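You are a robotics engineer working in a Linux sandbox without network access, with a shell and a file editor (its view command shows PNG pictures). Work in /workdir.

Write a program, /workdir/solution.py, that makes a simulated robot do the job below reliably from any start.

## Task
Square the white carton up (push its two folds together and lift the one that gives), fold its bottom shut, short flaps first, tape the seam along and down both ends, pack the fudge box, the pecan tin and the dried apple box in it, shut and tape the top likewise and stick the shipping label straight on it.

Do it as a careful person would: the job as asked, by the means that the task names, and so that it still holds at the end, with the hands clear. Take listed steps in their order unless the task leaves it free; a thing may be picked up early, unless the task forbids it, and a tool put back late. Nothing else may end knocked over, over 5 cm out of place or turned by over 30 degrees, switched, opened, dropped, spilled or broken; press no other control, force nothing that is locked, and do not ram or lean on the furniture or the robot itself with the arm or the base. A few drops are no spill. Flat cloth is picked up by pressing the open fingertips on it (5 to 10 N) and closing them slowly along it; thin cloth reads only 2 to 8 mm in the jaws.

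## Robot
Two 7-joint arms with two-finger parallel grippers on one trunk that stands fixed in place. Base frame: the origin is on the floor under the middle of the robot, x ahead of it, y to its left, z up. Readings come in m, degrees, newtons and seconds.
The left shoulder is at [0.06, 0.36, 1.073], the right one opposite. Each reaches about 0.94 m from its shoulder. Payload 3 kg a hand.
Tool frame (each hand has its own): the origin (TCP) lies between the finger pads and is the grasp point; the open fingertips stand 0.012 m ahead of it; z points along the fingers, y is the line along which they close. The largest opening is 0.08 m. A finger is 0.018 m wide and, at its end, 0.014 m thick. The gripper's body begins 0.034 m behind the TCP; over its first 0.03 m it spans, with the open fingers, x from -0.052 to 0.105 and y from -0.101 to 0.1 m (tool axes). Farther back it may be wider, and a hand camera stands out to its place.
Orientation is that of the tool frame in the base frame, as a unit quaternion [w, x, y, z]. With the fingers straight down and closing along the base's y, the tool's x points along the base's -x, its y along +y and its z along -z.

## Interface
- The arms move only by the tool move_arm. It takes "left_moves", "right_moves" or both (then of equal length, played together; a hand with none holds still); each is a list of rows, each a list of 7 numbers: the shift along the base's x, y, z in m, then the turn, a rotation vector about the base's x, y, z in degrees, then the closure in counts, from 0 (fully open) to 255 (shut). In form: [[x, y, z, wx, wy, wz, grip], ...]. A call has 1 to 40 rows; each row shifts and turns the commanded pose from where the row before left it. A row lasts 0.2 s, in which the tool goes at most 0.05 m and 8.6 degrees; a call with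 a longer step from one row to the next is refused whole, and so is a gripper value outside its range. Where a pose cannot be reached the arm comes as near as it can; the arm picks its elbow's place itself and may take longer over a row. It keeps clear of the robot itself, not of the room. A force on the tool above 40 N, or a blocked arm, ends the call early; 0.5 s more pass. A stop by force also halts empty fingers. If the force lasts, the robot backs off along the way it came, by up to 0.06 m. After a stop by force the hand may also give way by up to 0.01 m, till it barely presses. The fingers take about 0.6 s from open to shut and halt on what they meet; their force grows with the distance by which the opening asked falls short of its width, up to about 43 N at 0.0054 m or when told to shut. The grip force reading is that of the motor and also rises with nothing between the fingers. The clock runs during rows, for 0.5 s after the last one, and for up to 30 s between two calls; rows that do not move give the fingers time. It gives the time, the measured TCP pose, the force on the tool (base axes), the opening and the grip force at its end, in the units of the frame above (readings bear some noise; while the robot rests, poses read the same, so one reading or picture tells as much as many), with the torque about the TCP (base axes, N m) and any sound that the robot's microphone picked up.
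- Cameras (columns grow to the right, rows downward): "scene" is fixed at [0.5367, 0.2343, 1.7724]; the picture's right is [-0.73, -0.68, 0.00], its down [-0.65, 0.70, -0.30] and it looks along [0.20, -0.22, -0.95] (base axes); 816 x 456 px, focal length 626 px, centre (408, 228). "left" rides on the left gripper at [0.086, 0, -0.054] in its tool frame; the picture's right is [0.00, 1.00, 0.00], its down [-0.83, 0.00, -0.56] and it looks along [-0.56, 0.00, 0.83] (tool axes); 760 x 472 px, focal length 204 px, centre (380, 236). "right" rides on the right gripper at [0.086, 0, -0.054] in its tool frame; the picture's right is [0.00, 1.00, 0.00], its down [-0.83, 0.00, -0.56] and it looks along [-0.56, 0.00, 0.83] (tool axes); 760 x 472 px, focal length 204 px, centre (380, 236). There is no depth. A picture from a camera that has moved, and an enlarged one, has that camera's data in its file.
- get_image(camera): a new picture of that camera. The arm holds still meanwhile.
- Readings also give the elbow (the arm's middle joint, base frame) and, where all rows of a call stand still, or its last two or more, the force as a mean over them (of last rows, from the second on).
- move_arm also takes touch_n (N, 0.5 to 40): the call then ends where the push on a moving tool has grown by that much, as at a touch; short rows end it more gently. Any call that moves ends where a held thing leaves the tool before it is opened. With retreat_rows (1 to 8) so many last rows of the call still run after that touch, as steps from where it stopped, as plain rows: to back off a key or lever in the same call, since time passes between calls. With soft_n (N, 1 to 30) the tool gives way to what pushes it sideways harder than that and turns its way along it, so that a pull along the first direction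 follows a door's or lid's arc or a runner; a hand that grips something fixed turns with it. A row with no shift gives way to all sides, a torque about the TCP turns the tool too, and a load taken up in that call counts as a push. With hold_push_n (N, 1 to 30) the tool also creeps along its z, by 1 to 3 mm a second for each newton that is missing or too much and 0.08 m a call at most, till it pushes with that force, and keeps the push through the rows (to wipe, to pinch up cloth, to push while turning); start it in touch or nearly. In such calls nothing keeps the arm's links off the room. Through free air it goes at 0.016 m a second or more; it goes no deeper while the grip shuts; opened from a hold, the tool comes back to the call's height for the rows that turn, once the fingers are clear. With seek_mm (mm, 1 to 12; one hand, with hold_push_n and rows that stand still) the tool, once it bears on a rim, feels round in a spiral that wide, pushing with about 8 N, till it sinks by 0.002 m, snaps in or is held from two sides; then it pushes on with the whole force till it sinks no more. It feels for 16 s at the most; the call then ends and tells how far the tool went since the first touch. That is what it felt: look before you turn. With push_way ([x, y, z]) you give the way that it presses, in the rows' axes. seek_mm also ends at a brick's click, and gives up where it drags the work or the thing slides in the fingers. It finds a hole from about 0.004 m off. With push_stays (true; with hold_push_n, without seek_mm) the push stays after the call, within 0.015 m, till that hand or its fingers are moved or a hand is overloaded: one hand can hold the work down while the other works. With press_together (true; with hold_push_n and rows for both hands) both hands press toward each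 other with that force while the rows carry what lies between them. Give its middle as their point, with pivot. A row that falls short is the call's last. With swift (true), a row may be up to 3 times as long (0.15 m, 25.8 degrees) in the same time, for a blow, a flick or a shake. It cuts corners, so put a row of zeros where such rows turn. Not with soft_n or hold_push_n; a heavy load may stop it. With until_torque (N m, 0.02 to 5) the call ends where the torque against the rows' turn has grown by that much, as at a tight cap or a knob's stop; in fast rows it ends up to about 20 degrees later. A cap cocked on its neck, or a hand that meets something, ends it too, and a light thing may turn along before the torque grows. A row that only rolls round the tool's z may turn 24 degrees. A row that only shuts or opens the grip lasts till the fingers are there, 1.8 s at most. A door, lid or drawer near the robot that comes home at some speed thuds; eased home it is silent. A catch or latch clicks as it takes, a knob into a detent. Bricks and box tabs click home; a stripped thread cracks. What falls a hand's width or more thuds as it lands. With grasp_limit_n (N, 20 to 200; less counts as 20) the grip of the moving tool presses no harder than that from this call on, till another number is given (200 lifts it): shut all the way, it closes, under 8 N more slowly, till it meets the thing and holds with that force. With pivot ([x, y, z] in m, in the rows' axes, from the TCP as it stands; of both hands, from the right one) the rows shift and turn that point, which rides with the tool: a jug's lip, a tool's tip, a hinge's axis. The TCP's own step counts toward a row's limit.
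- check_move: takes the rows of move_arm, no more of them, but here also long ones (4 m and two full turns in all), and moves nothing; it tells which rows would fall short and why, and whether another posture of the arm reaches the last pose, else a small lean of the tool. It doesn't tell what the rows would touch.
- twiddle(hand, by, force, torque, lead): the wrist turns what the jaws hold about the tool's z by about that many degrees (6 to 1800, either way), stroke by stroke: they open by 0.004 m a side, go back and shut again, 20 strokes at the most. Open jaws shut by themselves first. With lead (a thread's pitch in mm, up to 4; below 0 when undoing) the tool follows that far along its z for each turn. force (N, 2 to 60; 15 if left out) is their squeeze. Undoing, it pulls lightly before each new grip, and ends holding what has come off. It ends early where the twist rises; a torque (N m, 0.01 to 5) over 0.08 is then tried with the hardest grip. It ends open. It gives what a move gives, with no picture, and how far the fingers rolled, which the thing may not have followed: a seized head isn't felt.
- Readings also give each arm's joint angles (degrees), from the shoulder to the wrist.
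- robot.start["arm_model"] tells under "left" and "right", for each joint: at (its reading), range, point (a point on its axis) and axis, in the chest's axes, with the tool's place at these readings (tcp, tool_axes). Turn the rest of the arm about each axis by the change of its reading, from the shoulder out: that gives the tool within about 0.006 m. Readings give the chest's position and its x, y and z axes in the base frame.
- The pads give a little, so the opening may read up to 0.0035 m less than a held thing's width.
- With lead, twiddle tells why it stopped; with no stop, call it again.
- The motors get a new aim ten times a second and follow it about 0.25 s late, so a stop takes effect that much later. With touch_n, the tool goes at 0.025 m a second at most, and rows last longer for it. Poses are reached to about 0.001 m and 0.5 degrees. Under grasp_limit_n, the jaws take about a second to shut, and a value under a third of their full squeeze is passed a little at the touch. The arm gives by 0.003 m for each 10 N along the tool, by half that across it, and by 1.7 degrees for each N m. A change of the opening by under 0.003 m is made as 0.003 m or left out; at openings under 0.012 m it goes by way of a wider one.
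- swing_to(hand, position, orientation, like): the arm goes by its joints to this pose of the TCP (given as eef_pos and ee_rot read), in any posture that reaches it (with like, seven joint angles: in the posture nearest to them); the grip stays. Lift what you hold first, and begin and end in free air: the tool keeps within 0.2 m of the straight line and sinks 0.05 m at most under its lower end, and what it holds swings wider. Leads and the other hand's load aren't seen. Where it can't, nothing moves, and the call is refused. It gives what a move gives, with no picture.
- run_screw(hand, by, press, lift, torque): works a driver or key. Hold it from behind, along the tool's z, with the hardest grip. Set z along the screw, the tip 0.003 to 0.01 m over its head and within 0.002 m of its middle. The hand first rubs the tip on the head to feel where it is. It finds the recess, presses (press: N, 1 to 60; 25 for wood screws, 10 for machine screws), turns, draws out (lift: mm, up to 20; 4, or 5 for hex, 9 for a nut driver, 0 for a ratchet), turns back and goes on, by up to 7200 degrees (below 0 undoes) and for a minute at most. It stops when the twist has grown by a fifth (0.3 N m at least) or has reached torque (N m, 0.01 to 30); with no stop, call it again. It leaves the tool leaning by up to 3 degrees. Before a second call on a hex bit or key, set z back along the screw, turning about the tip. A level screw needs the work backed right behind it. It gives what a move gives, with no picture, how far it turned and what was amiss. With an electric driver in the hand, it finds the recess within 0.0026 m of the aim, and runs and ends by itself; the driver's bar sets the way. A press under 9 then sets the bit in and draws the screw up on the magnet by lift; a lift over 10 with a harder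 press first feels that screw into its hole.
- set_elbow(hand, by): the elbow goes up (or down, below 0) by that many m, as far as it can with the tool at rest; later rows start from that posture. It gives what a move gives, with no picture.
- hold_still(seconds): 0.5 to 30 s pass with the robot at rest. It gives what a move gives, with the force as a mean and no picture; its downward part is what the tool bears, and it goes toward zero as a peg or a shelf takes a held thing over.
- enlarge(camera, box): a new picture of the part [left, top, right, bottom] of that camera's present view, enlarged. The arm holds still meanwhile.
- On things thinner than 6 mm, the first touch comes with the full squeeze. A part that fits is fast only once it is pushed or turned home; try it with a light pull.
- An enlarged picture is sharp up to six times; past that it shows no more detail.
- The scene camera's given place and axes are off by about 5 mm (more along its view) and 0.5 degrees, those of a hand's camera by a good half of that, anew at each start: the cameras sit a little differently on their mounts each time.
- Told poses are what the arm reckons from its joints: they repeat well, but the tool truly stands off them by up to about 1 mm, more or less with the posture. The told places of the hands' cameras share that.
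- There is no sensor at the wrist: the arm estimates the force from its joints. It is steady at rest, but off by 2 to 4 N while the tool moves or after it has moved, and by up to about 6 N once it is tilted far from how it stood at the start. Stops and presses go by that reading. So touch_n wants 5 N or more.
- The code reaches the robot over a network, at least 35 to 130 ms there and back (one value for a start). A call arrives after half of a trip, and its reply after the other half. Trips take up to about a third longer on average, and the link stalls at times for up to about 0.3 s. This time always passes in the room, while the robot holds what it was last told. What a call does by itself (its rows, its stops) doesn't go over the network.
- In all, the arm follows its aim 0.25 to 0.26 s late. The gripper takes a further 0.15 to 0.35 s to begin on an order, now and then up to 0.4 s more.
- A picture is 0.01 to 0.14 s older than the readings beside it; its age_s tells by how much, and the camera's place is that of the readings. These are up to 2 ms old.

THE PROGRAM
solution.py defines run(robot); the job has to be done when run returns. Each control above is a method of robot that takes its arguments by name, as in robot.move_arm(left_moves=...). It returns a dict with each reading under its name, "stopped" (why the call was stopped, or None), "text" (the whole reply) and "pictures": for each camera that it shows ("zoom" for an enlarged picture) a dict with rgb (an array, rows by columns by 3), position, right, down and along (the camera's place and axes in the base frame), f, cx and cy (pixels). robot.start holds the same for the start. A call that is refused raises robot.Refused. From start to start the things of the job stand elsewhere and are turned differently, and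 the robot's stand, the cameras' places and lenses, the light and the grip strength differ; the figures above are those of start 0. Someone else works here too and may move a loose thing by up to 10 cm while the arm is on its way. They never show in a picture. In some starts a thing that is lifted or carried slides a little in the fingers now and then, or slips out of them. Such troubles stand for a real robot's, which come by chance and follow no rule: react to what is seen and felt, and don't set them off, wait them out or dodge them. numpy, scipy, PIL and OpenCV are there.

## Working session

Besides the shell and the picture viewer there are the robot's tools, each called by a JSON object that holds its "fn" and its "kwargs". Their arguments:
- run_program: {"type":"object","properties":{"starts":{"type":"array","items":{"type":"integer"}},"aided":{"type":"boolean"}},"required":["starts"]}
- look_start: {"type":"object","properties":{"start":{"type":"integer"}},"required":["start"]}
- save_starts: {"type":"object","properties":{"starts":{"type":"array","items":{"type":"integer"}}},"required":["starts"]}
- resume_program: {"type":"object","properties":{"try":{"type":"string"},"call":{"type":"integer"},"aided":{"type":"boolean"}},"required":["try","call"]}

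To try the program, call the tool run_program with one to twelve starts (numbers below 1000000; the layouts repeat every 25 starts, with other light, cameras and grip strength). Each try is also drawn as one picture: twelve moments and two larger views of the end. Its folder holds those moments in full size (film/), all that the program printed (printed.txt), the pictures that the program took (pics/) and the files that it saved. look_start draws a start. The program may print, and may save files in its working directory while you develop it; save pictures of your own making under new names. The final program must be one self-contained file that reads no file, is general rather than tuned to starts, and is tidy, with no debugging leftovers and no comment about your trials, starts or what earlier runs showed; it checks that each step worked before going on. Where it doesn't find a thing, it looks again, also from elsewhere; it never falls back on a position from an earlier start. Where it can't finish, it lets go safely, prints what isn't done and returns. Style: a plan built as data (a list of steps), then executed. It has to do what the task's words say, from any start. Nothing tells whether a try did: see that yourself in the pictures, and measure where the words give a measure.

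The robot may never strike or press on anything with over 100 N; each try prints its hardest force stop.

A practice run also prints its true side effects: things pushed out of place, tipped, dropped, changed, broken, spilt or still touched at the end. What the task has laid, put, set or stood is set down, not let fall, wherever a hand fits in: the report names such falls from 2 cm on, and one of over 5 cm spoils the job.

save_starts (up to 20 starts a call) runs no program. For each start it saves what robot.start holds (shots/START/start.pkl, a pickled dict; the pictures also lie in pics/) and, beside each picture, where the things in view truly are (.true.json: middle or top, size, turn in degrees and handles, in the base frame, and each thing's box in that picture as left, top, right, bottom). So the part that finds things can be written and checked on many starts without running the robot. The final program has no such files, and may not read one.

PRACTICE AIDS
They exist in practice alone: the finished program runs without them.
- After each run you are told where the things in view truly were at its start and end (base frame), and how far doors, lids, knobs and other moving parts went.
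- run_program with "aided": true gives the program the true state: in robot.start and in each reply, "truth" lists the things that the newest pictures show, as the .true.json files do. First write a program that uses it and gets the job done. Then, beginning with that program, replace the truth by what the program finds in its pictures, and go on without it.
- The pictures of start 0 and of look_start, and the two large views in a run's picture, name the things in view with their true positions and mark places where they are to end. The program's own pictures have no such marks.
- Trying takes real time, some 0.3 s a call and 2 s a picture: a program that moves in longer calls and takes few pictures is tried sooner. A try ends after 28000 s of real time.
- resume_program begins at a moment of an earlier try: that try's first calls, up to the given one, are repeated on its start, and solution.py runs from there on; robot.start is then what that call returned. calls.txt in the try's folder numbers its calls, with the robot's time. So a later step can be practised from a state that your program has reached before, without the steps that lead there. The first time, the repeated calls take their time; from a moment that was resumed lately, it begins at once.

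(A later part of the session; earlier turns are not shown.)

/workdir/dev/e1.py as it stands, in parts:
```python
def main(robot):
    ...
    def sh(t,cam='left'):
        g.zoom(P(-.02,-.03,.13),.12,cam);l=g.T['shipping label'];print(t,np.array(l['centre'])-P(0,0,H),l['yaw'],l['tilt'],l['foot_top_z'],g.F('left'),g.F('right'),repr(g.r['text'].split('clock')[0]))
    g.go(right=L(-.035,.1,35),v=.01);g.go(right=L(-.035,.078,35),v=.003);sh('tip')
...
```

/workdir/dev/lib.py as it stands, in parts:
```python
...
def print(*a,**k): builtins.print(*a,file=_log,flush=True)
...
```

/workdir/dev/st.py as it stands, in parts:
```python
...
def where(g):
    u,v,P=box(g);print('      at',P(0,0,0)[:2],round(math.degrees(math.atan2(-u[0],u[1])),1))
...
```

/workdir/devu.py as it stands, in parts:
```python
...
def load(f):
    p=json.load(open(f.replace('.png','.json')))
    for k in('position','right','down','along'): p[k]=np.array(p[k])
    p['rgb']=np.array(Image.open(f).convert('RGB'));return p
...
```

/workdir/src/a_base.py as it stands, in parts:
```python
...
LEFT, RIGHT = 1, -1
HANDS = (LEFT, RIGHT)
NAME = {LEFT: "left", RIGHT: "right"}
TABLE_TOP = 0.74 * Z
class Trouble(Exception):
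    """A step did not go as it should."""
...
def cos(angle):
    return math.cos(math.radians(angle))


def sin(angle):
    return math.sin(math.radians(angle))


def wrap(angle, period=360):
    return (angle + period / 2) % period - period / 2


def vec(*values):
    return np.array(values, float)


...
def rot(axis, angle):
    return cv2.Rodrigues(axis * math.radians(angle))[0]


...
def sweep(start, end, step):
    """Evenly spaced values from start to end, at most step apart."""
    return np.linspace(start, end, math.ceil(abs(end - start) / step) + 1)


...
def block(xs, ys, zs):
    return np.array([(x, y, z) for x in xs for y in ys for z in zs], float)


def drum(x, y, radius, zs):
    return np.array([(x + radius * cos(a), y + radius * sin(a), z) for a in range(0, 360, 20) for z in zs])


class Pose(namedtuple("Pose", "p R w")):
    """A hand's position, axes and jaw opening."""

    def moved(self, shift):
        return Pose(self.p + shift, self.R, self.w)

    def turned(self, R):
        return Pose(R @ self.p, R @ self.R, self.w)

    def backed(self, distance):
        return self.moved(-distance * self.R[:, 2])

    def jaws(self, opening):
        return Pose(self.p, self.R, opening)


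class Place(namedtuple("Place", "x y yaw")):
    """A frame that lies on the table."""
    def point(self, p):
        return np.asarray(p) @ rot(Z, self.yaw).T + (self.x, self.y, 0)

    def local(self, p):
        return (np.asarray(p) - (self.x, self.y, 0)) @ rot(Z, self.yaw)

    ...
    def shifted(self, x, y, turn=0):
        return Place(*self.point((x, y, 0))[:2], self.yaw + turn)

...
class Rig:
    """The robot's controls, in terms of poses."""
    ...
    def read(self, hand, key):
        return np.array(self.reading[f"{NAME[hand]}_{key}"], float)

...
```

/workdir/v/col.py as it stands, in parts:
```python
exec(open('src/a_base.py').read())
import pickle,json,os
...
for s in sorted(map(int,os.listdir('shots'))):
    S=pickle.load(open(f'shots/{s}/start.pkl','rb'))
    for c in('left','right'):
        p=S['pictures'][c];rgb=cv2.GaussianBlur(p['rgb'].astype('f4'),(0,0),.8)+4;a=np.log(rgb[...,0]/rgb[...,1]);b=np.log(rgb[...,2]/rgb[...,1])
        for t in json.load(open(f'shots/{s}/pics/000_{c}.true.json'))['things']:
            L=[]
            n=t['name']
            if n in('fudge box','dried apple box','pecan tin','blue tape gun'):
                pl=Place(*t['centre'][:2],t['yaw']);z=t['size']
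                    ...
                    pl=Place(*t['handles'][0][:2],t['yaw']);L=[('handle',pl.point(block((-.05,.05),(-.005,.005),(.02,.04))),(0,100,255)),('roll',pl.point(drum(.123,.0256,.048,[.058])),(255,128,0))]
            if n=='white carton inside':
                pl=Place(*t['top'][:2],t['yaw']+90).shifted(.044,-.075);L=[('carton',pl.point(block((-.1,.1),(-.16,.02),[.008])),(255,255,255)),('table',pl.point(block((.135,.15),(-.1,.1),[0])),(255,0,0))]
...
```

View /workdir/v/a.png

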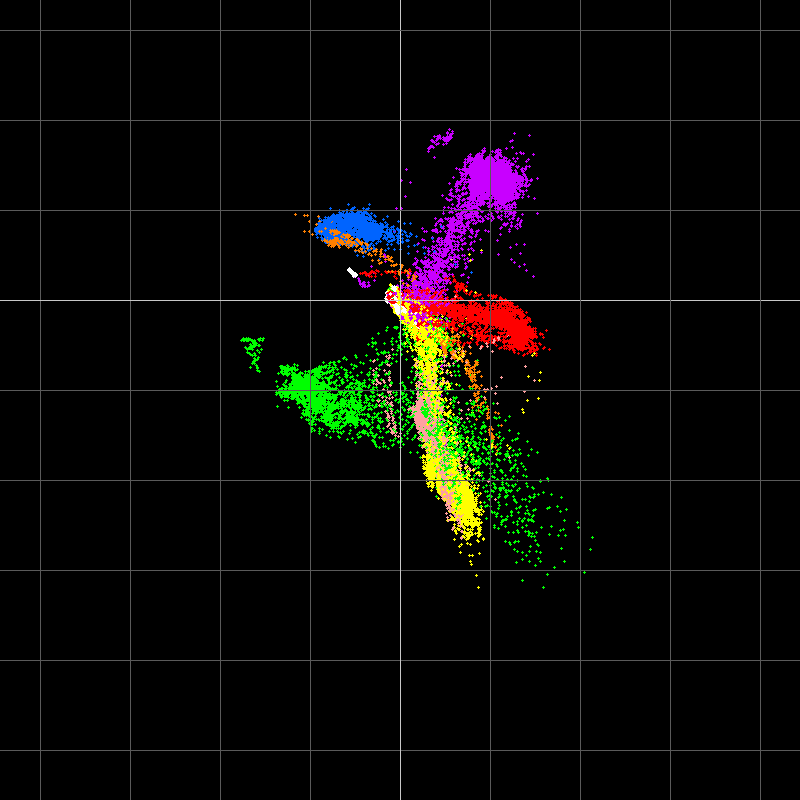

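```bash
cd /workdir && cat > src/b_see.py <<'EOF'


# ---------------------------------------------------------------- the things

WHITE, RED, PURPLE, BLUE, GREEN, YELLOW, ORANGE, DARK, HIDDEN = range(9)
TABLE_HUE = (0.6, -0.12)
# A colour's hue is (log red/green, log blue/green).
HUES = [(WHITE, (0.02, -0.05)), (RED, TABLE_HUE), (PURPLE, (0.47, 0.6)), (BLUE, (-0.3, 0.4)), (GREEN, (-0.5, -0.5)),
        (YELLOW, (0.3, -1.1)), (YELLOW, (0.15, -0.75)), (ORANGE, (0.5, -0.75))]


def votes(pro, neutral=()):
    """For each colour, how it speaks for a thing being at a pixel."""
    table = -np.ones(HIDDEN + 1, np.float32)
    table[[HIDDEN, *neutral]] = 0
    table[list(pro)] = 1
    return table


# layers: (convex solids, colour votes) to match; body: blocks to keep clear of; period: the turn that looks the same.
Kind = namedtuple("Kind", "layers body period")
FUDGE, TIN, APPLE, GUN, FEEDER = "fudge box", "pecan tin", "dried apple box", "tape gun", "label feeder"
GOODS = {FUDGE: (0.1, 0.052, 0.036), TIN: (0.056, 0.056, 0.062), APPLE: (0.085, 0.05, 0.04)}
BODY = {name: ((-length / 2, length / 2), (-width / 2, width / 2), (0, height))
        for name, (length, width, height) in GOODS.items()}
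# The gun's frame has its origin under the roll's hub and x along the handle; the feeder's is that of its label.
HANDLE = ((-0.1855, -0.06), (-0.0366, -0.0146), (0.012, 0.046))
ROLLER = vec(0.112, -0.0596, 0.029)
LABEL = ((-0.057, 0.057), (-0.038, 0.038), (0.075, 0.0755))
FEEDER_BLOCK = ((-0.033, 0.085), (-0.06, 0.06), (0, 0.075))
KINDS = {
    GUN: Kind([([block(*HANDLE), drum(0, 0, 0.034, [0.058])], votes([BLUE], [WHITE]))],
              [HANDLE, ((-0.06, 0.053), (-0.053, 0.053), (0, 0.058)), ((0.04, 0.124), (-0.073, -0.02), (0, 0.058))], 360),
    FUDGE: Kind([([block(*BODY[FUDGE])], votes([PURPLE], [WHITE, DARK]))], [BODY[FUDGE]], 180),
    APPLE: Kind([([block(*BODY[APPLE])], votes([YELLOW], [WHITE, DARK, ORANGE]))], [BODY[APPLE]], 180),
    TIN: Kind([([drum(0, 0, 0.028, (0, 0.062))], votes([GREEN, YELLOW], [WHITE, DARK, ORANGE]))], [BODY[TIN]], 1),
    FEEDER: Kind([([block(*FEEDER_BLOCK), block(*LABEL)], votes([DARK], [WHITE, BLUE])),
                  ([block(*LABEL)], 2 * votes([WHITE]))], [FEEDER_BLOCK, LABEL], 360),
}

LENGTH, WIDTH, FLAP, BOARD = 0.22, 0.15, 0.075, 0.0035
END, SIDE = LENGTH / 2 + BOARD, WIDTH / 2 + BOARD
ON_FLAPS, ON_BOTTOM = 0.176, 0.1035
CARD_VOTES = votes([WHITE, ORANGE], [DARK, PURPLE, GREEN, YELLOW, BLUE])


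class Carton(namedtuple("Carton", "x y yaw shear near far left right rim lying")):
    """The carton: its place, the angle of its corners, how far each flap at its mouth is folded in,
    the height of their hinges when it stands, and whether it lies with its mouth toward -x."""

    @property
    def place(self):
        return Place(*self[:3])

    def at(self, place, **changes):
        return self._replace(**place._asdict(), **changes)

    def solids(self):
        across = vec(sin(self.shear), -cos(self.shear), 0) * WIDTH / 2
        along, outward = Y * LENGTH / 2, vec(cos(self.shear), sin(self.shear), 0)
        walls, parts = [], []
        for middle, half, normal, angle in ((-across, along, -X, self.near), (across, along, X, self.far),
                                            (along, across, outward, self.left), (-along, across, -outward, self.right)):
            walls += [middle + BOARD * normal + end * half + z * Z for end in (1, -1) for z in (0, self.rim)]
            up, face = Z * cos(angle) - normal * sin(angle), normal * cos(angle) + Z * sin(angle)
            parts.append(block((-0.98, 0.98), (0, FLAP), (0, BOARD)) @ (half, up, face) + middle + self.rim * Z)
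        parts.append(np.array(walls))
        if self.lying:
            parts = [part @ rot(Y, 90) + ((self.rim + FLAP) / 2, 0, across[0] + BOARD) for part in parts]
        return [self.place.point(part) for part in parts]


# ---------------------------------------------------------------- seeing

class View:
    """A picture, sorted into colours."""

    def __init__(self, picture, hidden, on_hand):
        rgb = cv2.GaussianBlur(picture["rgb"].astype(np.float32), (0, 0), 0.7) + 4
        self.rgb = cv2.resize(rgb, None, fx=2, fy=2)
        self.eye = np.array(picture["position"]) - TABLE_TOP
        self.axes = np.array([picture["right"], picture["down"], picture["along"]], float)
        self.focal, self.centre = 2 * picture["f"], 2 * vec(picture["cx"], picture["cy"]) - 0.5
        self.hidden = self.cover(hidden, 10)
        if on_hand:
            self.hidden[int(self.centre[1] + 0.74 * self.focal):] = True
        self.colours = None

    def hues(self):
        return np.log(self.rgb[..., ::2] / self.rgb[..., 1:2])

    def table_light(self):
        """The colour cast and the brightness that the red table top shows."""
        seen = ~self.hidden[::4, ::4]
        hues, bright = self.hues()[::4, ::4][seen], self.rgb[::4, ::4, 0][seen]
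        reddish = abs(hues[:, 1] - TABLE_HUE[1]) < 0.35
        table = reddish & (hues[:, 0] > np.percentile(hues[reddish, 0], 95) - 0.2)
        return np.median(hues[table], axis=0) - TABLE_HUE, np.median(bright[table])

    def sort_colours(self, cast, brightness):
        ticks = (np.arange(128) - 63.5) / 32
        gaps = [np.add.outer((ticks - red) ** 2, (ticks - blue) ** 2) for _, (red, blue) in HUES]
        nearest = np.array([colour for colour, _ in HUES], np.uint8)[np.argmin(gaps, axis=0)]
        index = np.clip((self.hues() - np.float32(cast)) * 32 + 64, 0, 127).astype(np.uint8)
        self.colours = nearest[index[..., 0], index[..., 1]]
        self.colours[(self.colours == WHITE) & (self.rgb[..., 1] < 0.55 * brightness)] = DARK
        self.colours[self.hidden] = HIDDEN

    def project(self, points):
        seen = (points - self.eye) @ self.axes.T
        return self.centre + self.focal * seen[..., :2] / np.maximum(seen[..., 2:], 0.02)

    def draw(self, mask, solids, corner=(0, 0)):
        for points in solids:
            outline = cv2.convexHull(np.rint((self.project(points) - corner) * 16).astype(np.int32))
            cv2.fillConvexPoly(mask, outline, 1, shift=4)
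        return mask

    def cover(self, solids, margin=0):
        """The pixels that the solids cover."""
        ahead = [points for points in solids if ((points - self.eye) @ self.axes[2]).max() > 0.02]
        mask = self.draw(np.zeros(self.rgb.shape[:2], np.uint8), ahead)
        return cv2.dilate(mask, np.ones((2 * margin + 1,) * 2)) > 0

    def sample(self, image, points, outside=0):
        """The image's values where a grid of points shows."""
        return cv2.remap(image, self.project(points).astype(np.float32), None, cv2.INTER_NEAREST,
                         borderMode=cv2.BORDER_CONSTANT, borderValue=outside)

    def ground(self):
        """Where each pixel's ray meets the table's plane."""
        columns, rows = np.meshgrid(*(np.arange(n, dtype=np.float32) for n in self.rgb.shape[1::-1]))
        rays = np.dstack([columns - self.centre[0], rows - self.centre[1], np.full_like(rows, self.focal)]) @ self.axes
        return self.eye + rays * (self.eye[2] / np.maximum(-rays[..., 2:], 1))


class Evidence:
    """The votes of the pixels of one picture around some solids."""

    def __init__(self, view, ballot, solids, margin):
        points = np.vstack(solids)
        self.view, self.pixel = view, max((points.mean(0) - view.eye) @ view.axes[2], 0.05) / view.focal
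        pixels, size = view.project(points), np.array(ballot.shape[::-1])
        self.corner = np.clip(pixels.min(0) - margin / self.pixel, 0, size - 2).astype(int)
        end = np.clip(pixels.max(0) + margin / self.pixel, self.corner + 2, size).astype(int)
        self.ballot = ballot[self.corner[1]:end[1], self.corner[0]:end[0]]
        self.soft = cv2.GaussianBlur(self.ballot, (0, 0), 2)

    def mask(self, solids):
        return self.view.draw(np.zeros(self.soft.shape, np.uint8), solids, self.corner)

    def score(self, solids):
        """The area that speaks for the solids less that against them, in square centimetres."""
        mask = self.mask(solids)
        return cv2.mean(self.soft, mask)[0] * cv2.countNonZero(mask) * (100 * self.pixel) ** 2

    def tally(self, solids):
        """Pixel counts: for and against inside the outline, all inside, and for and against just outside."""
        mask = self.mask(solids)
        rim, band = (cv2.dilate(mask, np.ones((2 * int(width / self.pixel) + 1,) * 2)) for width in (0.003, 0.012))
        inside, outside = self.ballot[mask > 0], self.ballot[band > rim]
        return vec((inside > 0).sum(), (inside < 0).sum(), inside.size, (outside > 0).sum(), (outside < 0).sum())


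# Shares of the pixels: for a thing and against it inside its outline, and for it just outside.
Match = namedtuple("Match", "pro contra spill")


def match(evidence, solids):
    pro, contra, inside, spill, clean = sum(item.tally(solids) for item in evidence)
    return Match(pro / (inside + 1), contra / (inside + 1), spill / (spill + clean + 1))


def climb(score, start, steps, levels):
    """Pattern search for the values with the highest score."""
    best, steps = np.array(start, float), np.array(steps, float)
    top = score(best)
    for _ in range(levels):
        for _ in range(10):
            before = best
            for change in np.vstack([np.diag(steps), -np.diag(steps)]):
                if change.any() and (value := score(best + change)) > top:
                    best, top = best + change, value
            if best is before:
                break
            if (value := score(2 * best - before)) > top:
                best, top = 2 * best - before, value
        steps /= 2
    return best, top


CELL = 0.005
GRID = np.dstack(np.meshgrid(np.arange(0.2, 1.35, CELL), np.arange(-0.95, 1.15, CELL), 0.0, indexing="ij"))


def cells(chart, points):
    """The values of a chart of the table under the points."""
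    index = np.clip(np.rint((points[..., :2] - GRID[0, 0, :2]) / CELL), 0, np.array(chart.shape) - 1).astype(int)
    return chart[index[..., 0], index[..., 1]]


def footprint(points):
    corners = np.rint((points[:, 1::-1] - GRID[0, 0, 1::-1]) / CELL * 16).astype(np.int32)
    return cv2.fillConvexPoly(np.zeros(GRID.shape[:2], np.uint8), cv2.convexHull(corners), 1, shift=4) > 0


def depth(region):
    """How far each cell lies inside the region."""
    return cv2.distanceTransform(region.astype(np.uint8), cv2.DIST_L2, 5) * CELL


def patches(region, width, area):
    """The parts of a region that are at least so wide and so large."""
    opened = cv2.morphologyEx(region.astype(np.uint8), cv2.MORPH_OPEN, np.ones((round(width / CELL),) * 2))
    _, labels, stats, _ = cv2.connectedComponentsWithStats(opened)
    return (labels > 0) & (stats[labels, cv2.CC_STAT_AREA] * CELL ** 2 > area)


class Scene:
    """What is known of the table and the things on it."""

    def __init__(self, rig):
        self.rig, self.light = rig, {}
        self.places, self.carton = {}, None
        self.table = self.clutter = np.zeros(GRID.shape[:2], bool)

    def look(self, *cameras):
        views = []
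        for camera in cameras:
            view = self.rig.view(NAME.get(camera, camera))
            if camera not in self.light:
                self.light[camera] = view.table_light()
            view.sort_colours(*self.light[camera])
            views.append(view)
        return views

    def bodies(self, but=()):
        parts = [place.point(block(*sides)) for name, place in self.places.items() if name not in but
                 for sides in KINDS[name].body]
        return parts + (self.carton.solids() if self.carton and "carton" not in but else [])

    def heights(self, but=(), margin=0.01):
        """A chart of how high things stand on the table."""
        chart = np.minimum(1.6 * depth(self.clutter) + 0.02 * self.clutter, 0.3).astype(np.float32)
        for points in self.bodies(but):
            chart = np.maximum(chart, footprint(points) * np.float32(points[:, 2].max()))
        return cv2.dilate(chart, cv2.getStructuringElement(cv2.MORPH_ELLIPSE, (2 * round(margin / CELL) + 1,) * 2))

    def chart_table(self, views):
        red = np.any([view.sample(view.colours, GRID, HIDDEN) == RED for view in views], axis=0)
        top = patches(red, 0.025, 0.01) | self.table
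        if not top.any():
            raise Trouble("the table is not in sight")
        self.table = footprint(GRID[top])

    def chart_clutter(self, views):
        """Chart whatever stands on the table besides the things of the job."""
        bare, taken = np.zeros((2, *GRID.shape[:2]), bool)
        for view in views:
            colours = view.sample(np.where(view.cover(self.bodies(), 8), np.uint8(HIDDEN), view.colours), GRID, HIDDEN)
            bare |= colours == RED
            taken |= (colours != RED) & (colours != HIDDEN)
        self.clutter = patches(taken & ~bare & (depth(self.table) > 0.025), 0.015, 0.0005)

    def peaks(self, views, ballots, height, size, near):
        """The likeliest spots on the table for a thing of that size."""
        chart = sum(view.sample(np.maximum(ballot, 0), GRID + height * Z) for view, ballot in zip(views, ballots))
        chart = cv2.blur(chart * (self.table & ~self.clutter), (round(size / CELL),) * 2)
        if near:
            chart[np.linalg.norm(GRID[..., :2] - near[:2], axis=2) > 0.2] = 0
        spots, floor = [], 0.4 * chart.max()
        while len(spots) < 4 and chart.max() > floor:
            spots.append(GRID[np.unravel_index(chart.argmax(), chart.shape)][:2])
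            chart[np.linalg.norm(GRID[..., :2] - spots[-1], axis=2) < 1.3 * size] = 0
        return spots

    def ballots(self, views, table, name):
        others = self.bodies([name])
        return [np.where(view.cover(others, 2), np.minimum(table[view.colours], 0) * (view.colours == RED),
                         table[view.colours]) for view in views]

    def seek(self, name, views, anywhere=False):
        """Find a thing in the pictures and note its place; tell whether it was found."""
        kind, last = KINDS[name], self.places.get(name)
        ballots = [self.ballots(views, table, name) for _, table in kind.layers]
        outline = np.vstack(kind.layers[0][0])
        size, found = np.ptp(outline[:, 1]), []
        for spot in self.peaks(views, ballots[0], 0.8 * outline[:, 2].max(), size, None if anywhere else last):
            around = [Place(*spot, yaw).point(outline) for yaw in range(0, 360, 45)]
            layers = [(solids, [Evidence(view, ballot, around, 0.03) for view, ballot in zip(views, layer)])
                      for (solids, _), layer in zip(kind.layers, ballots)]

            def score(values, layers=layers):
                place = Place(*values)
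                return sum(item.score([place.point(part) for part in solids]) for solids, items in layers for item in items)

            starts = sorted(([*spot, yaw] for yaw in range(0, kind.period, 10)), key=score)
            steps = (0.012, 0.012, 8 * (kind.period > 1))
            start = max((climb(score, start, steps, 2) for start in starts[-4:]), key=lambda result: result[1])[0]
            values, top = climb(score, start, np.array(steps) / 4, 4)
            place = Place(*values[:2], wrap(values[2], kind.period))
            fit = match(layers[-1][1], [place.point(part) for part in layers[-1][0]])
            if fit.pro > 0.25 and fit.contra < 0.25:
                found.append((top * (1 - fit.spill), place))
        if found:
            self.places[name] = max(found)[1]
        return bool(found)

    def fit_carton(self, views, guesses, reach=0.02, flaps=6, shear=2):
        """The carton near one of the guesses that best fits the pictures, and how well it does."""
        plain = (depth(self.table) > 0.01) & (depth(~self.clutter) > 0.015)
        around = [part for guess in guesses for part in guess.solids()]
        evidence = [Evidence(view, np.where(cells(plain, view.ground()), ballot, np.minimum(ballot, 0)), around, 0.12)
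                    for view, ballot in zip(views, self.ballots(views, CARD_VOTES, "carton"))]
        results = []
        for guess in guesses:
            def score(values, guess=guess):
                solids = Carton(*values, *guess[8:]).solids()
                return sum(item.score(solids) for item in evidence) - 0.02 * np.abs(values[3:] - guess[3:8]).sum()

            start = climb(score, guess[:8], (reach, reach, 200 * reach, 0, 0, 0, 0, 0), 2)[0]
            values, top = climb(score, start, (0.005, 0.005, 2, shear, *[flaps] * 4), 4)
            results.append((top, Carton(*values, *guess[8:])))
        carton = max(results)[1]
        return carton, match(evidence, carton.solids())

    def seek_flat_carton(self, views):
        """Find the flat carton, and by the slits between its flaps which of its folds will rise."""
        found = []
        for spot in self.peaks(views, self.ballots(views, votes([WHITE]), "carton"), 0, 0.22, None):
            guesses = [Carton(*spot, yaw, 2, 0, 0, 0, 0, ON_FLAPS, True) for yaw in (-40, 0, 40)]
            carton, fit = self.fit_carton(views, guesses, 0.04, 0, 0)
            if fit.pro > 0.4 and fit.contra < 0.08 and fit.spill < 0.25:
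                found.append((fit.spill + fit.contra, carton))
        if not found:
            return False
        carton = min(found)[1]
        carton = carton._replace(yaw=wrap(carton.yaw, 180))
        slit = {}
        for side in HANDS:
            ys = side * (LENGTH - WIDTH) / 2 + np.arange(-0.015, 0.015, 0.001)
            lines = carton.place.point([[(end * x, y, 0.01) for y in ys] for end in (1, -1) for x in sweep(0.06, 0.115, 0.005)])
            rows = np.vstack([view.sample(view.rgb[..., 1] * ~view.hidden, lines) for view in views])
            rows = rows[rows.min(axis=1) > 0]
            slit[side] = np.median(1 - rows.min(axis=1) / np.median(rows, axis=1)) if len(rows) else 0.15
        self.carton = carton._replace(shear=2 if slit[LEFT] > slit[RIGHT] else 178)
        return True
EOF
cat > v/t1.py <<'EOF'
exec(open('src/a_base.py').read()+open('src/b_see.py').read())
import pickle,json,os,time
class R_:
    def __init__(s,S): s.start=S
    def get_image(s,camera): return s.start
def true_places(T):
    o={}
    for n,t in T.items():
        if n in GOODS: o[n]=Place(*t['centre'][:2],t['yaw']+90*(n==APPLE))
        if n=='blue tape gun': o[GUN]=Place(*t['handles'][0][:2],t['yaw']).shifted(.123,.0256)
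        if n=='shipping label': o[FEEDER]=Place(*t['centre'][:2],t['yaw']+90)
        if n=='white carton inside': o['carton']=Place(*t['top'][:2],t['yaw']+90).shifted(.044,-.075)
    return o
E={}
for s in range(0,25):
    S=pickle.load(open(f'shots/{s}/start.pkl','rb'));T={}
    for c in['scene','left','right']:
        for t in json.load(open(f'shots/{s}/pics/000_{c}.true.json'))['things']: T[t['name']]=t
    P=true_places(T);t0=time.time();sc=Scene(Rig(R_(S)));V=sc.look(LEFT,RIGHT);sc.chart_table(V);line=f'{s:2d}'
    def rep(n,p):
        if n not in P: return f' {n[:3]} ?'
        e=np.r_[P[n].local(p.point((0,0,0)))[:2]*1000,wrap(p.yaw-P[n].yaw,KINDS[n].period if n in KINDS else 180)];E.setdefault(n,[]).append(e)
        return f' {n[:3]} {e.round().astype(int)}' if abs(e).max()>7 else ''
    line+=rep('carton',sc.carton.place)+f' sh{sc.carton.shear}' if sc.seek_flat_carton(V) else ' no carton'
    for n in KINDS: line+=rep(n,sc.places[n]) if sc.seek(n,V) else f' no {n[:3]}'
    print(line,round(time.time()-t0,1))
for n,e in E.items(): e=np.array(e);m=np.median(e,0);print(n,m.round(1),(1.48*np.median(abs(e-m),0)).round(1))
EOF
python3 - < v/t1.py
```

```text
 0 sh2 tap [ 4 15  5] 1.8
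 1 sh2 tap ? 1.3
 2 sh2 tap ? lab [10 -1 -2] 1.6
 3 sh2 tap ? lab [ 7 -4  0] 2.0
 4 sh2 tap [16 12  2] fud [7 4 0] lab [ 35  11 -83] 1.7
 5 sh2 tap ? 1.9
 6 sh2 tap [5 7 1] lab [9 3 5] 1.7
 7 sh2 tap [ 9  3 -1] lab [10  2  3] 1.4
 8 sh2 tap ? lab [ 31  14 -96] 1.7
 9 sh2 tap ? lab [   3 1099 -153] 1.7
10 sh2 lab [7 0 1] 1.3
11 sh2 tap ? lab [-341 1092 -138] 1.6
12 sh2 tap ? lab [-40 996 137] 1.6
13 sh2 tap ? dri [-9 17 70] 1.4
14 sh2 pec [7 0 0] 1.3
15 no carton lab [ 23   4 -81] 1.6
16 sh2 no tap no pec lab [-424 1033 -136] 1.4
17 sh2 tap [2 8 0] 1.7
18 no carton lab [-507 -178  -62] 1.9
19 no carton tap ? pec [-4 -7  0] lab [ 194 1101  120] 1.9
20 sh178 no tap lab [-230 1011 -135] 1.4
21 sh2 tap ? 1.6
22 sh2 tap ? 1.3
23 sh2 1.7
24 sh2 tap ? 1.5
carton [1.9 0.8 0.5] [3.  1.9 0.6]
tape gun [5.4 5.2 0.6] [1.3 6.3 2.2]
fudge box [0.1 0.8 0. ] [2.3 4.  1.5]
dried apple box [0.4 1.1 0.2] [4.  2.9 1.1]
pecan tin [-0.7  0.4  0. ] [2.9 4.3 0. ]
label feeder [5.3 1.7 0. ] [6.3 3.8 4.4]
```

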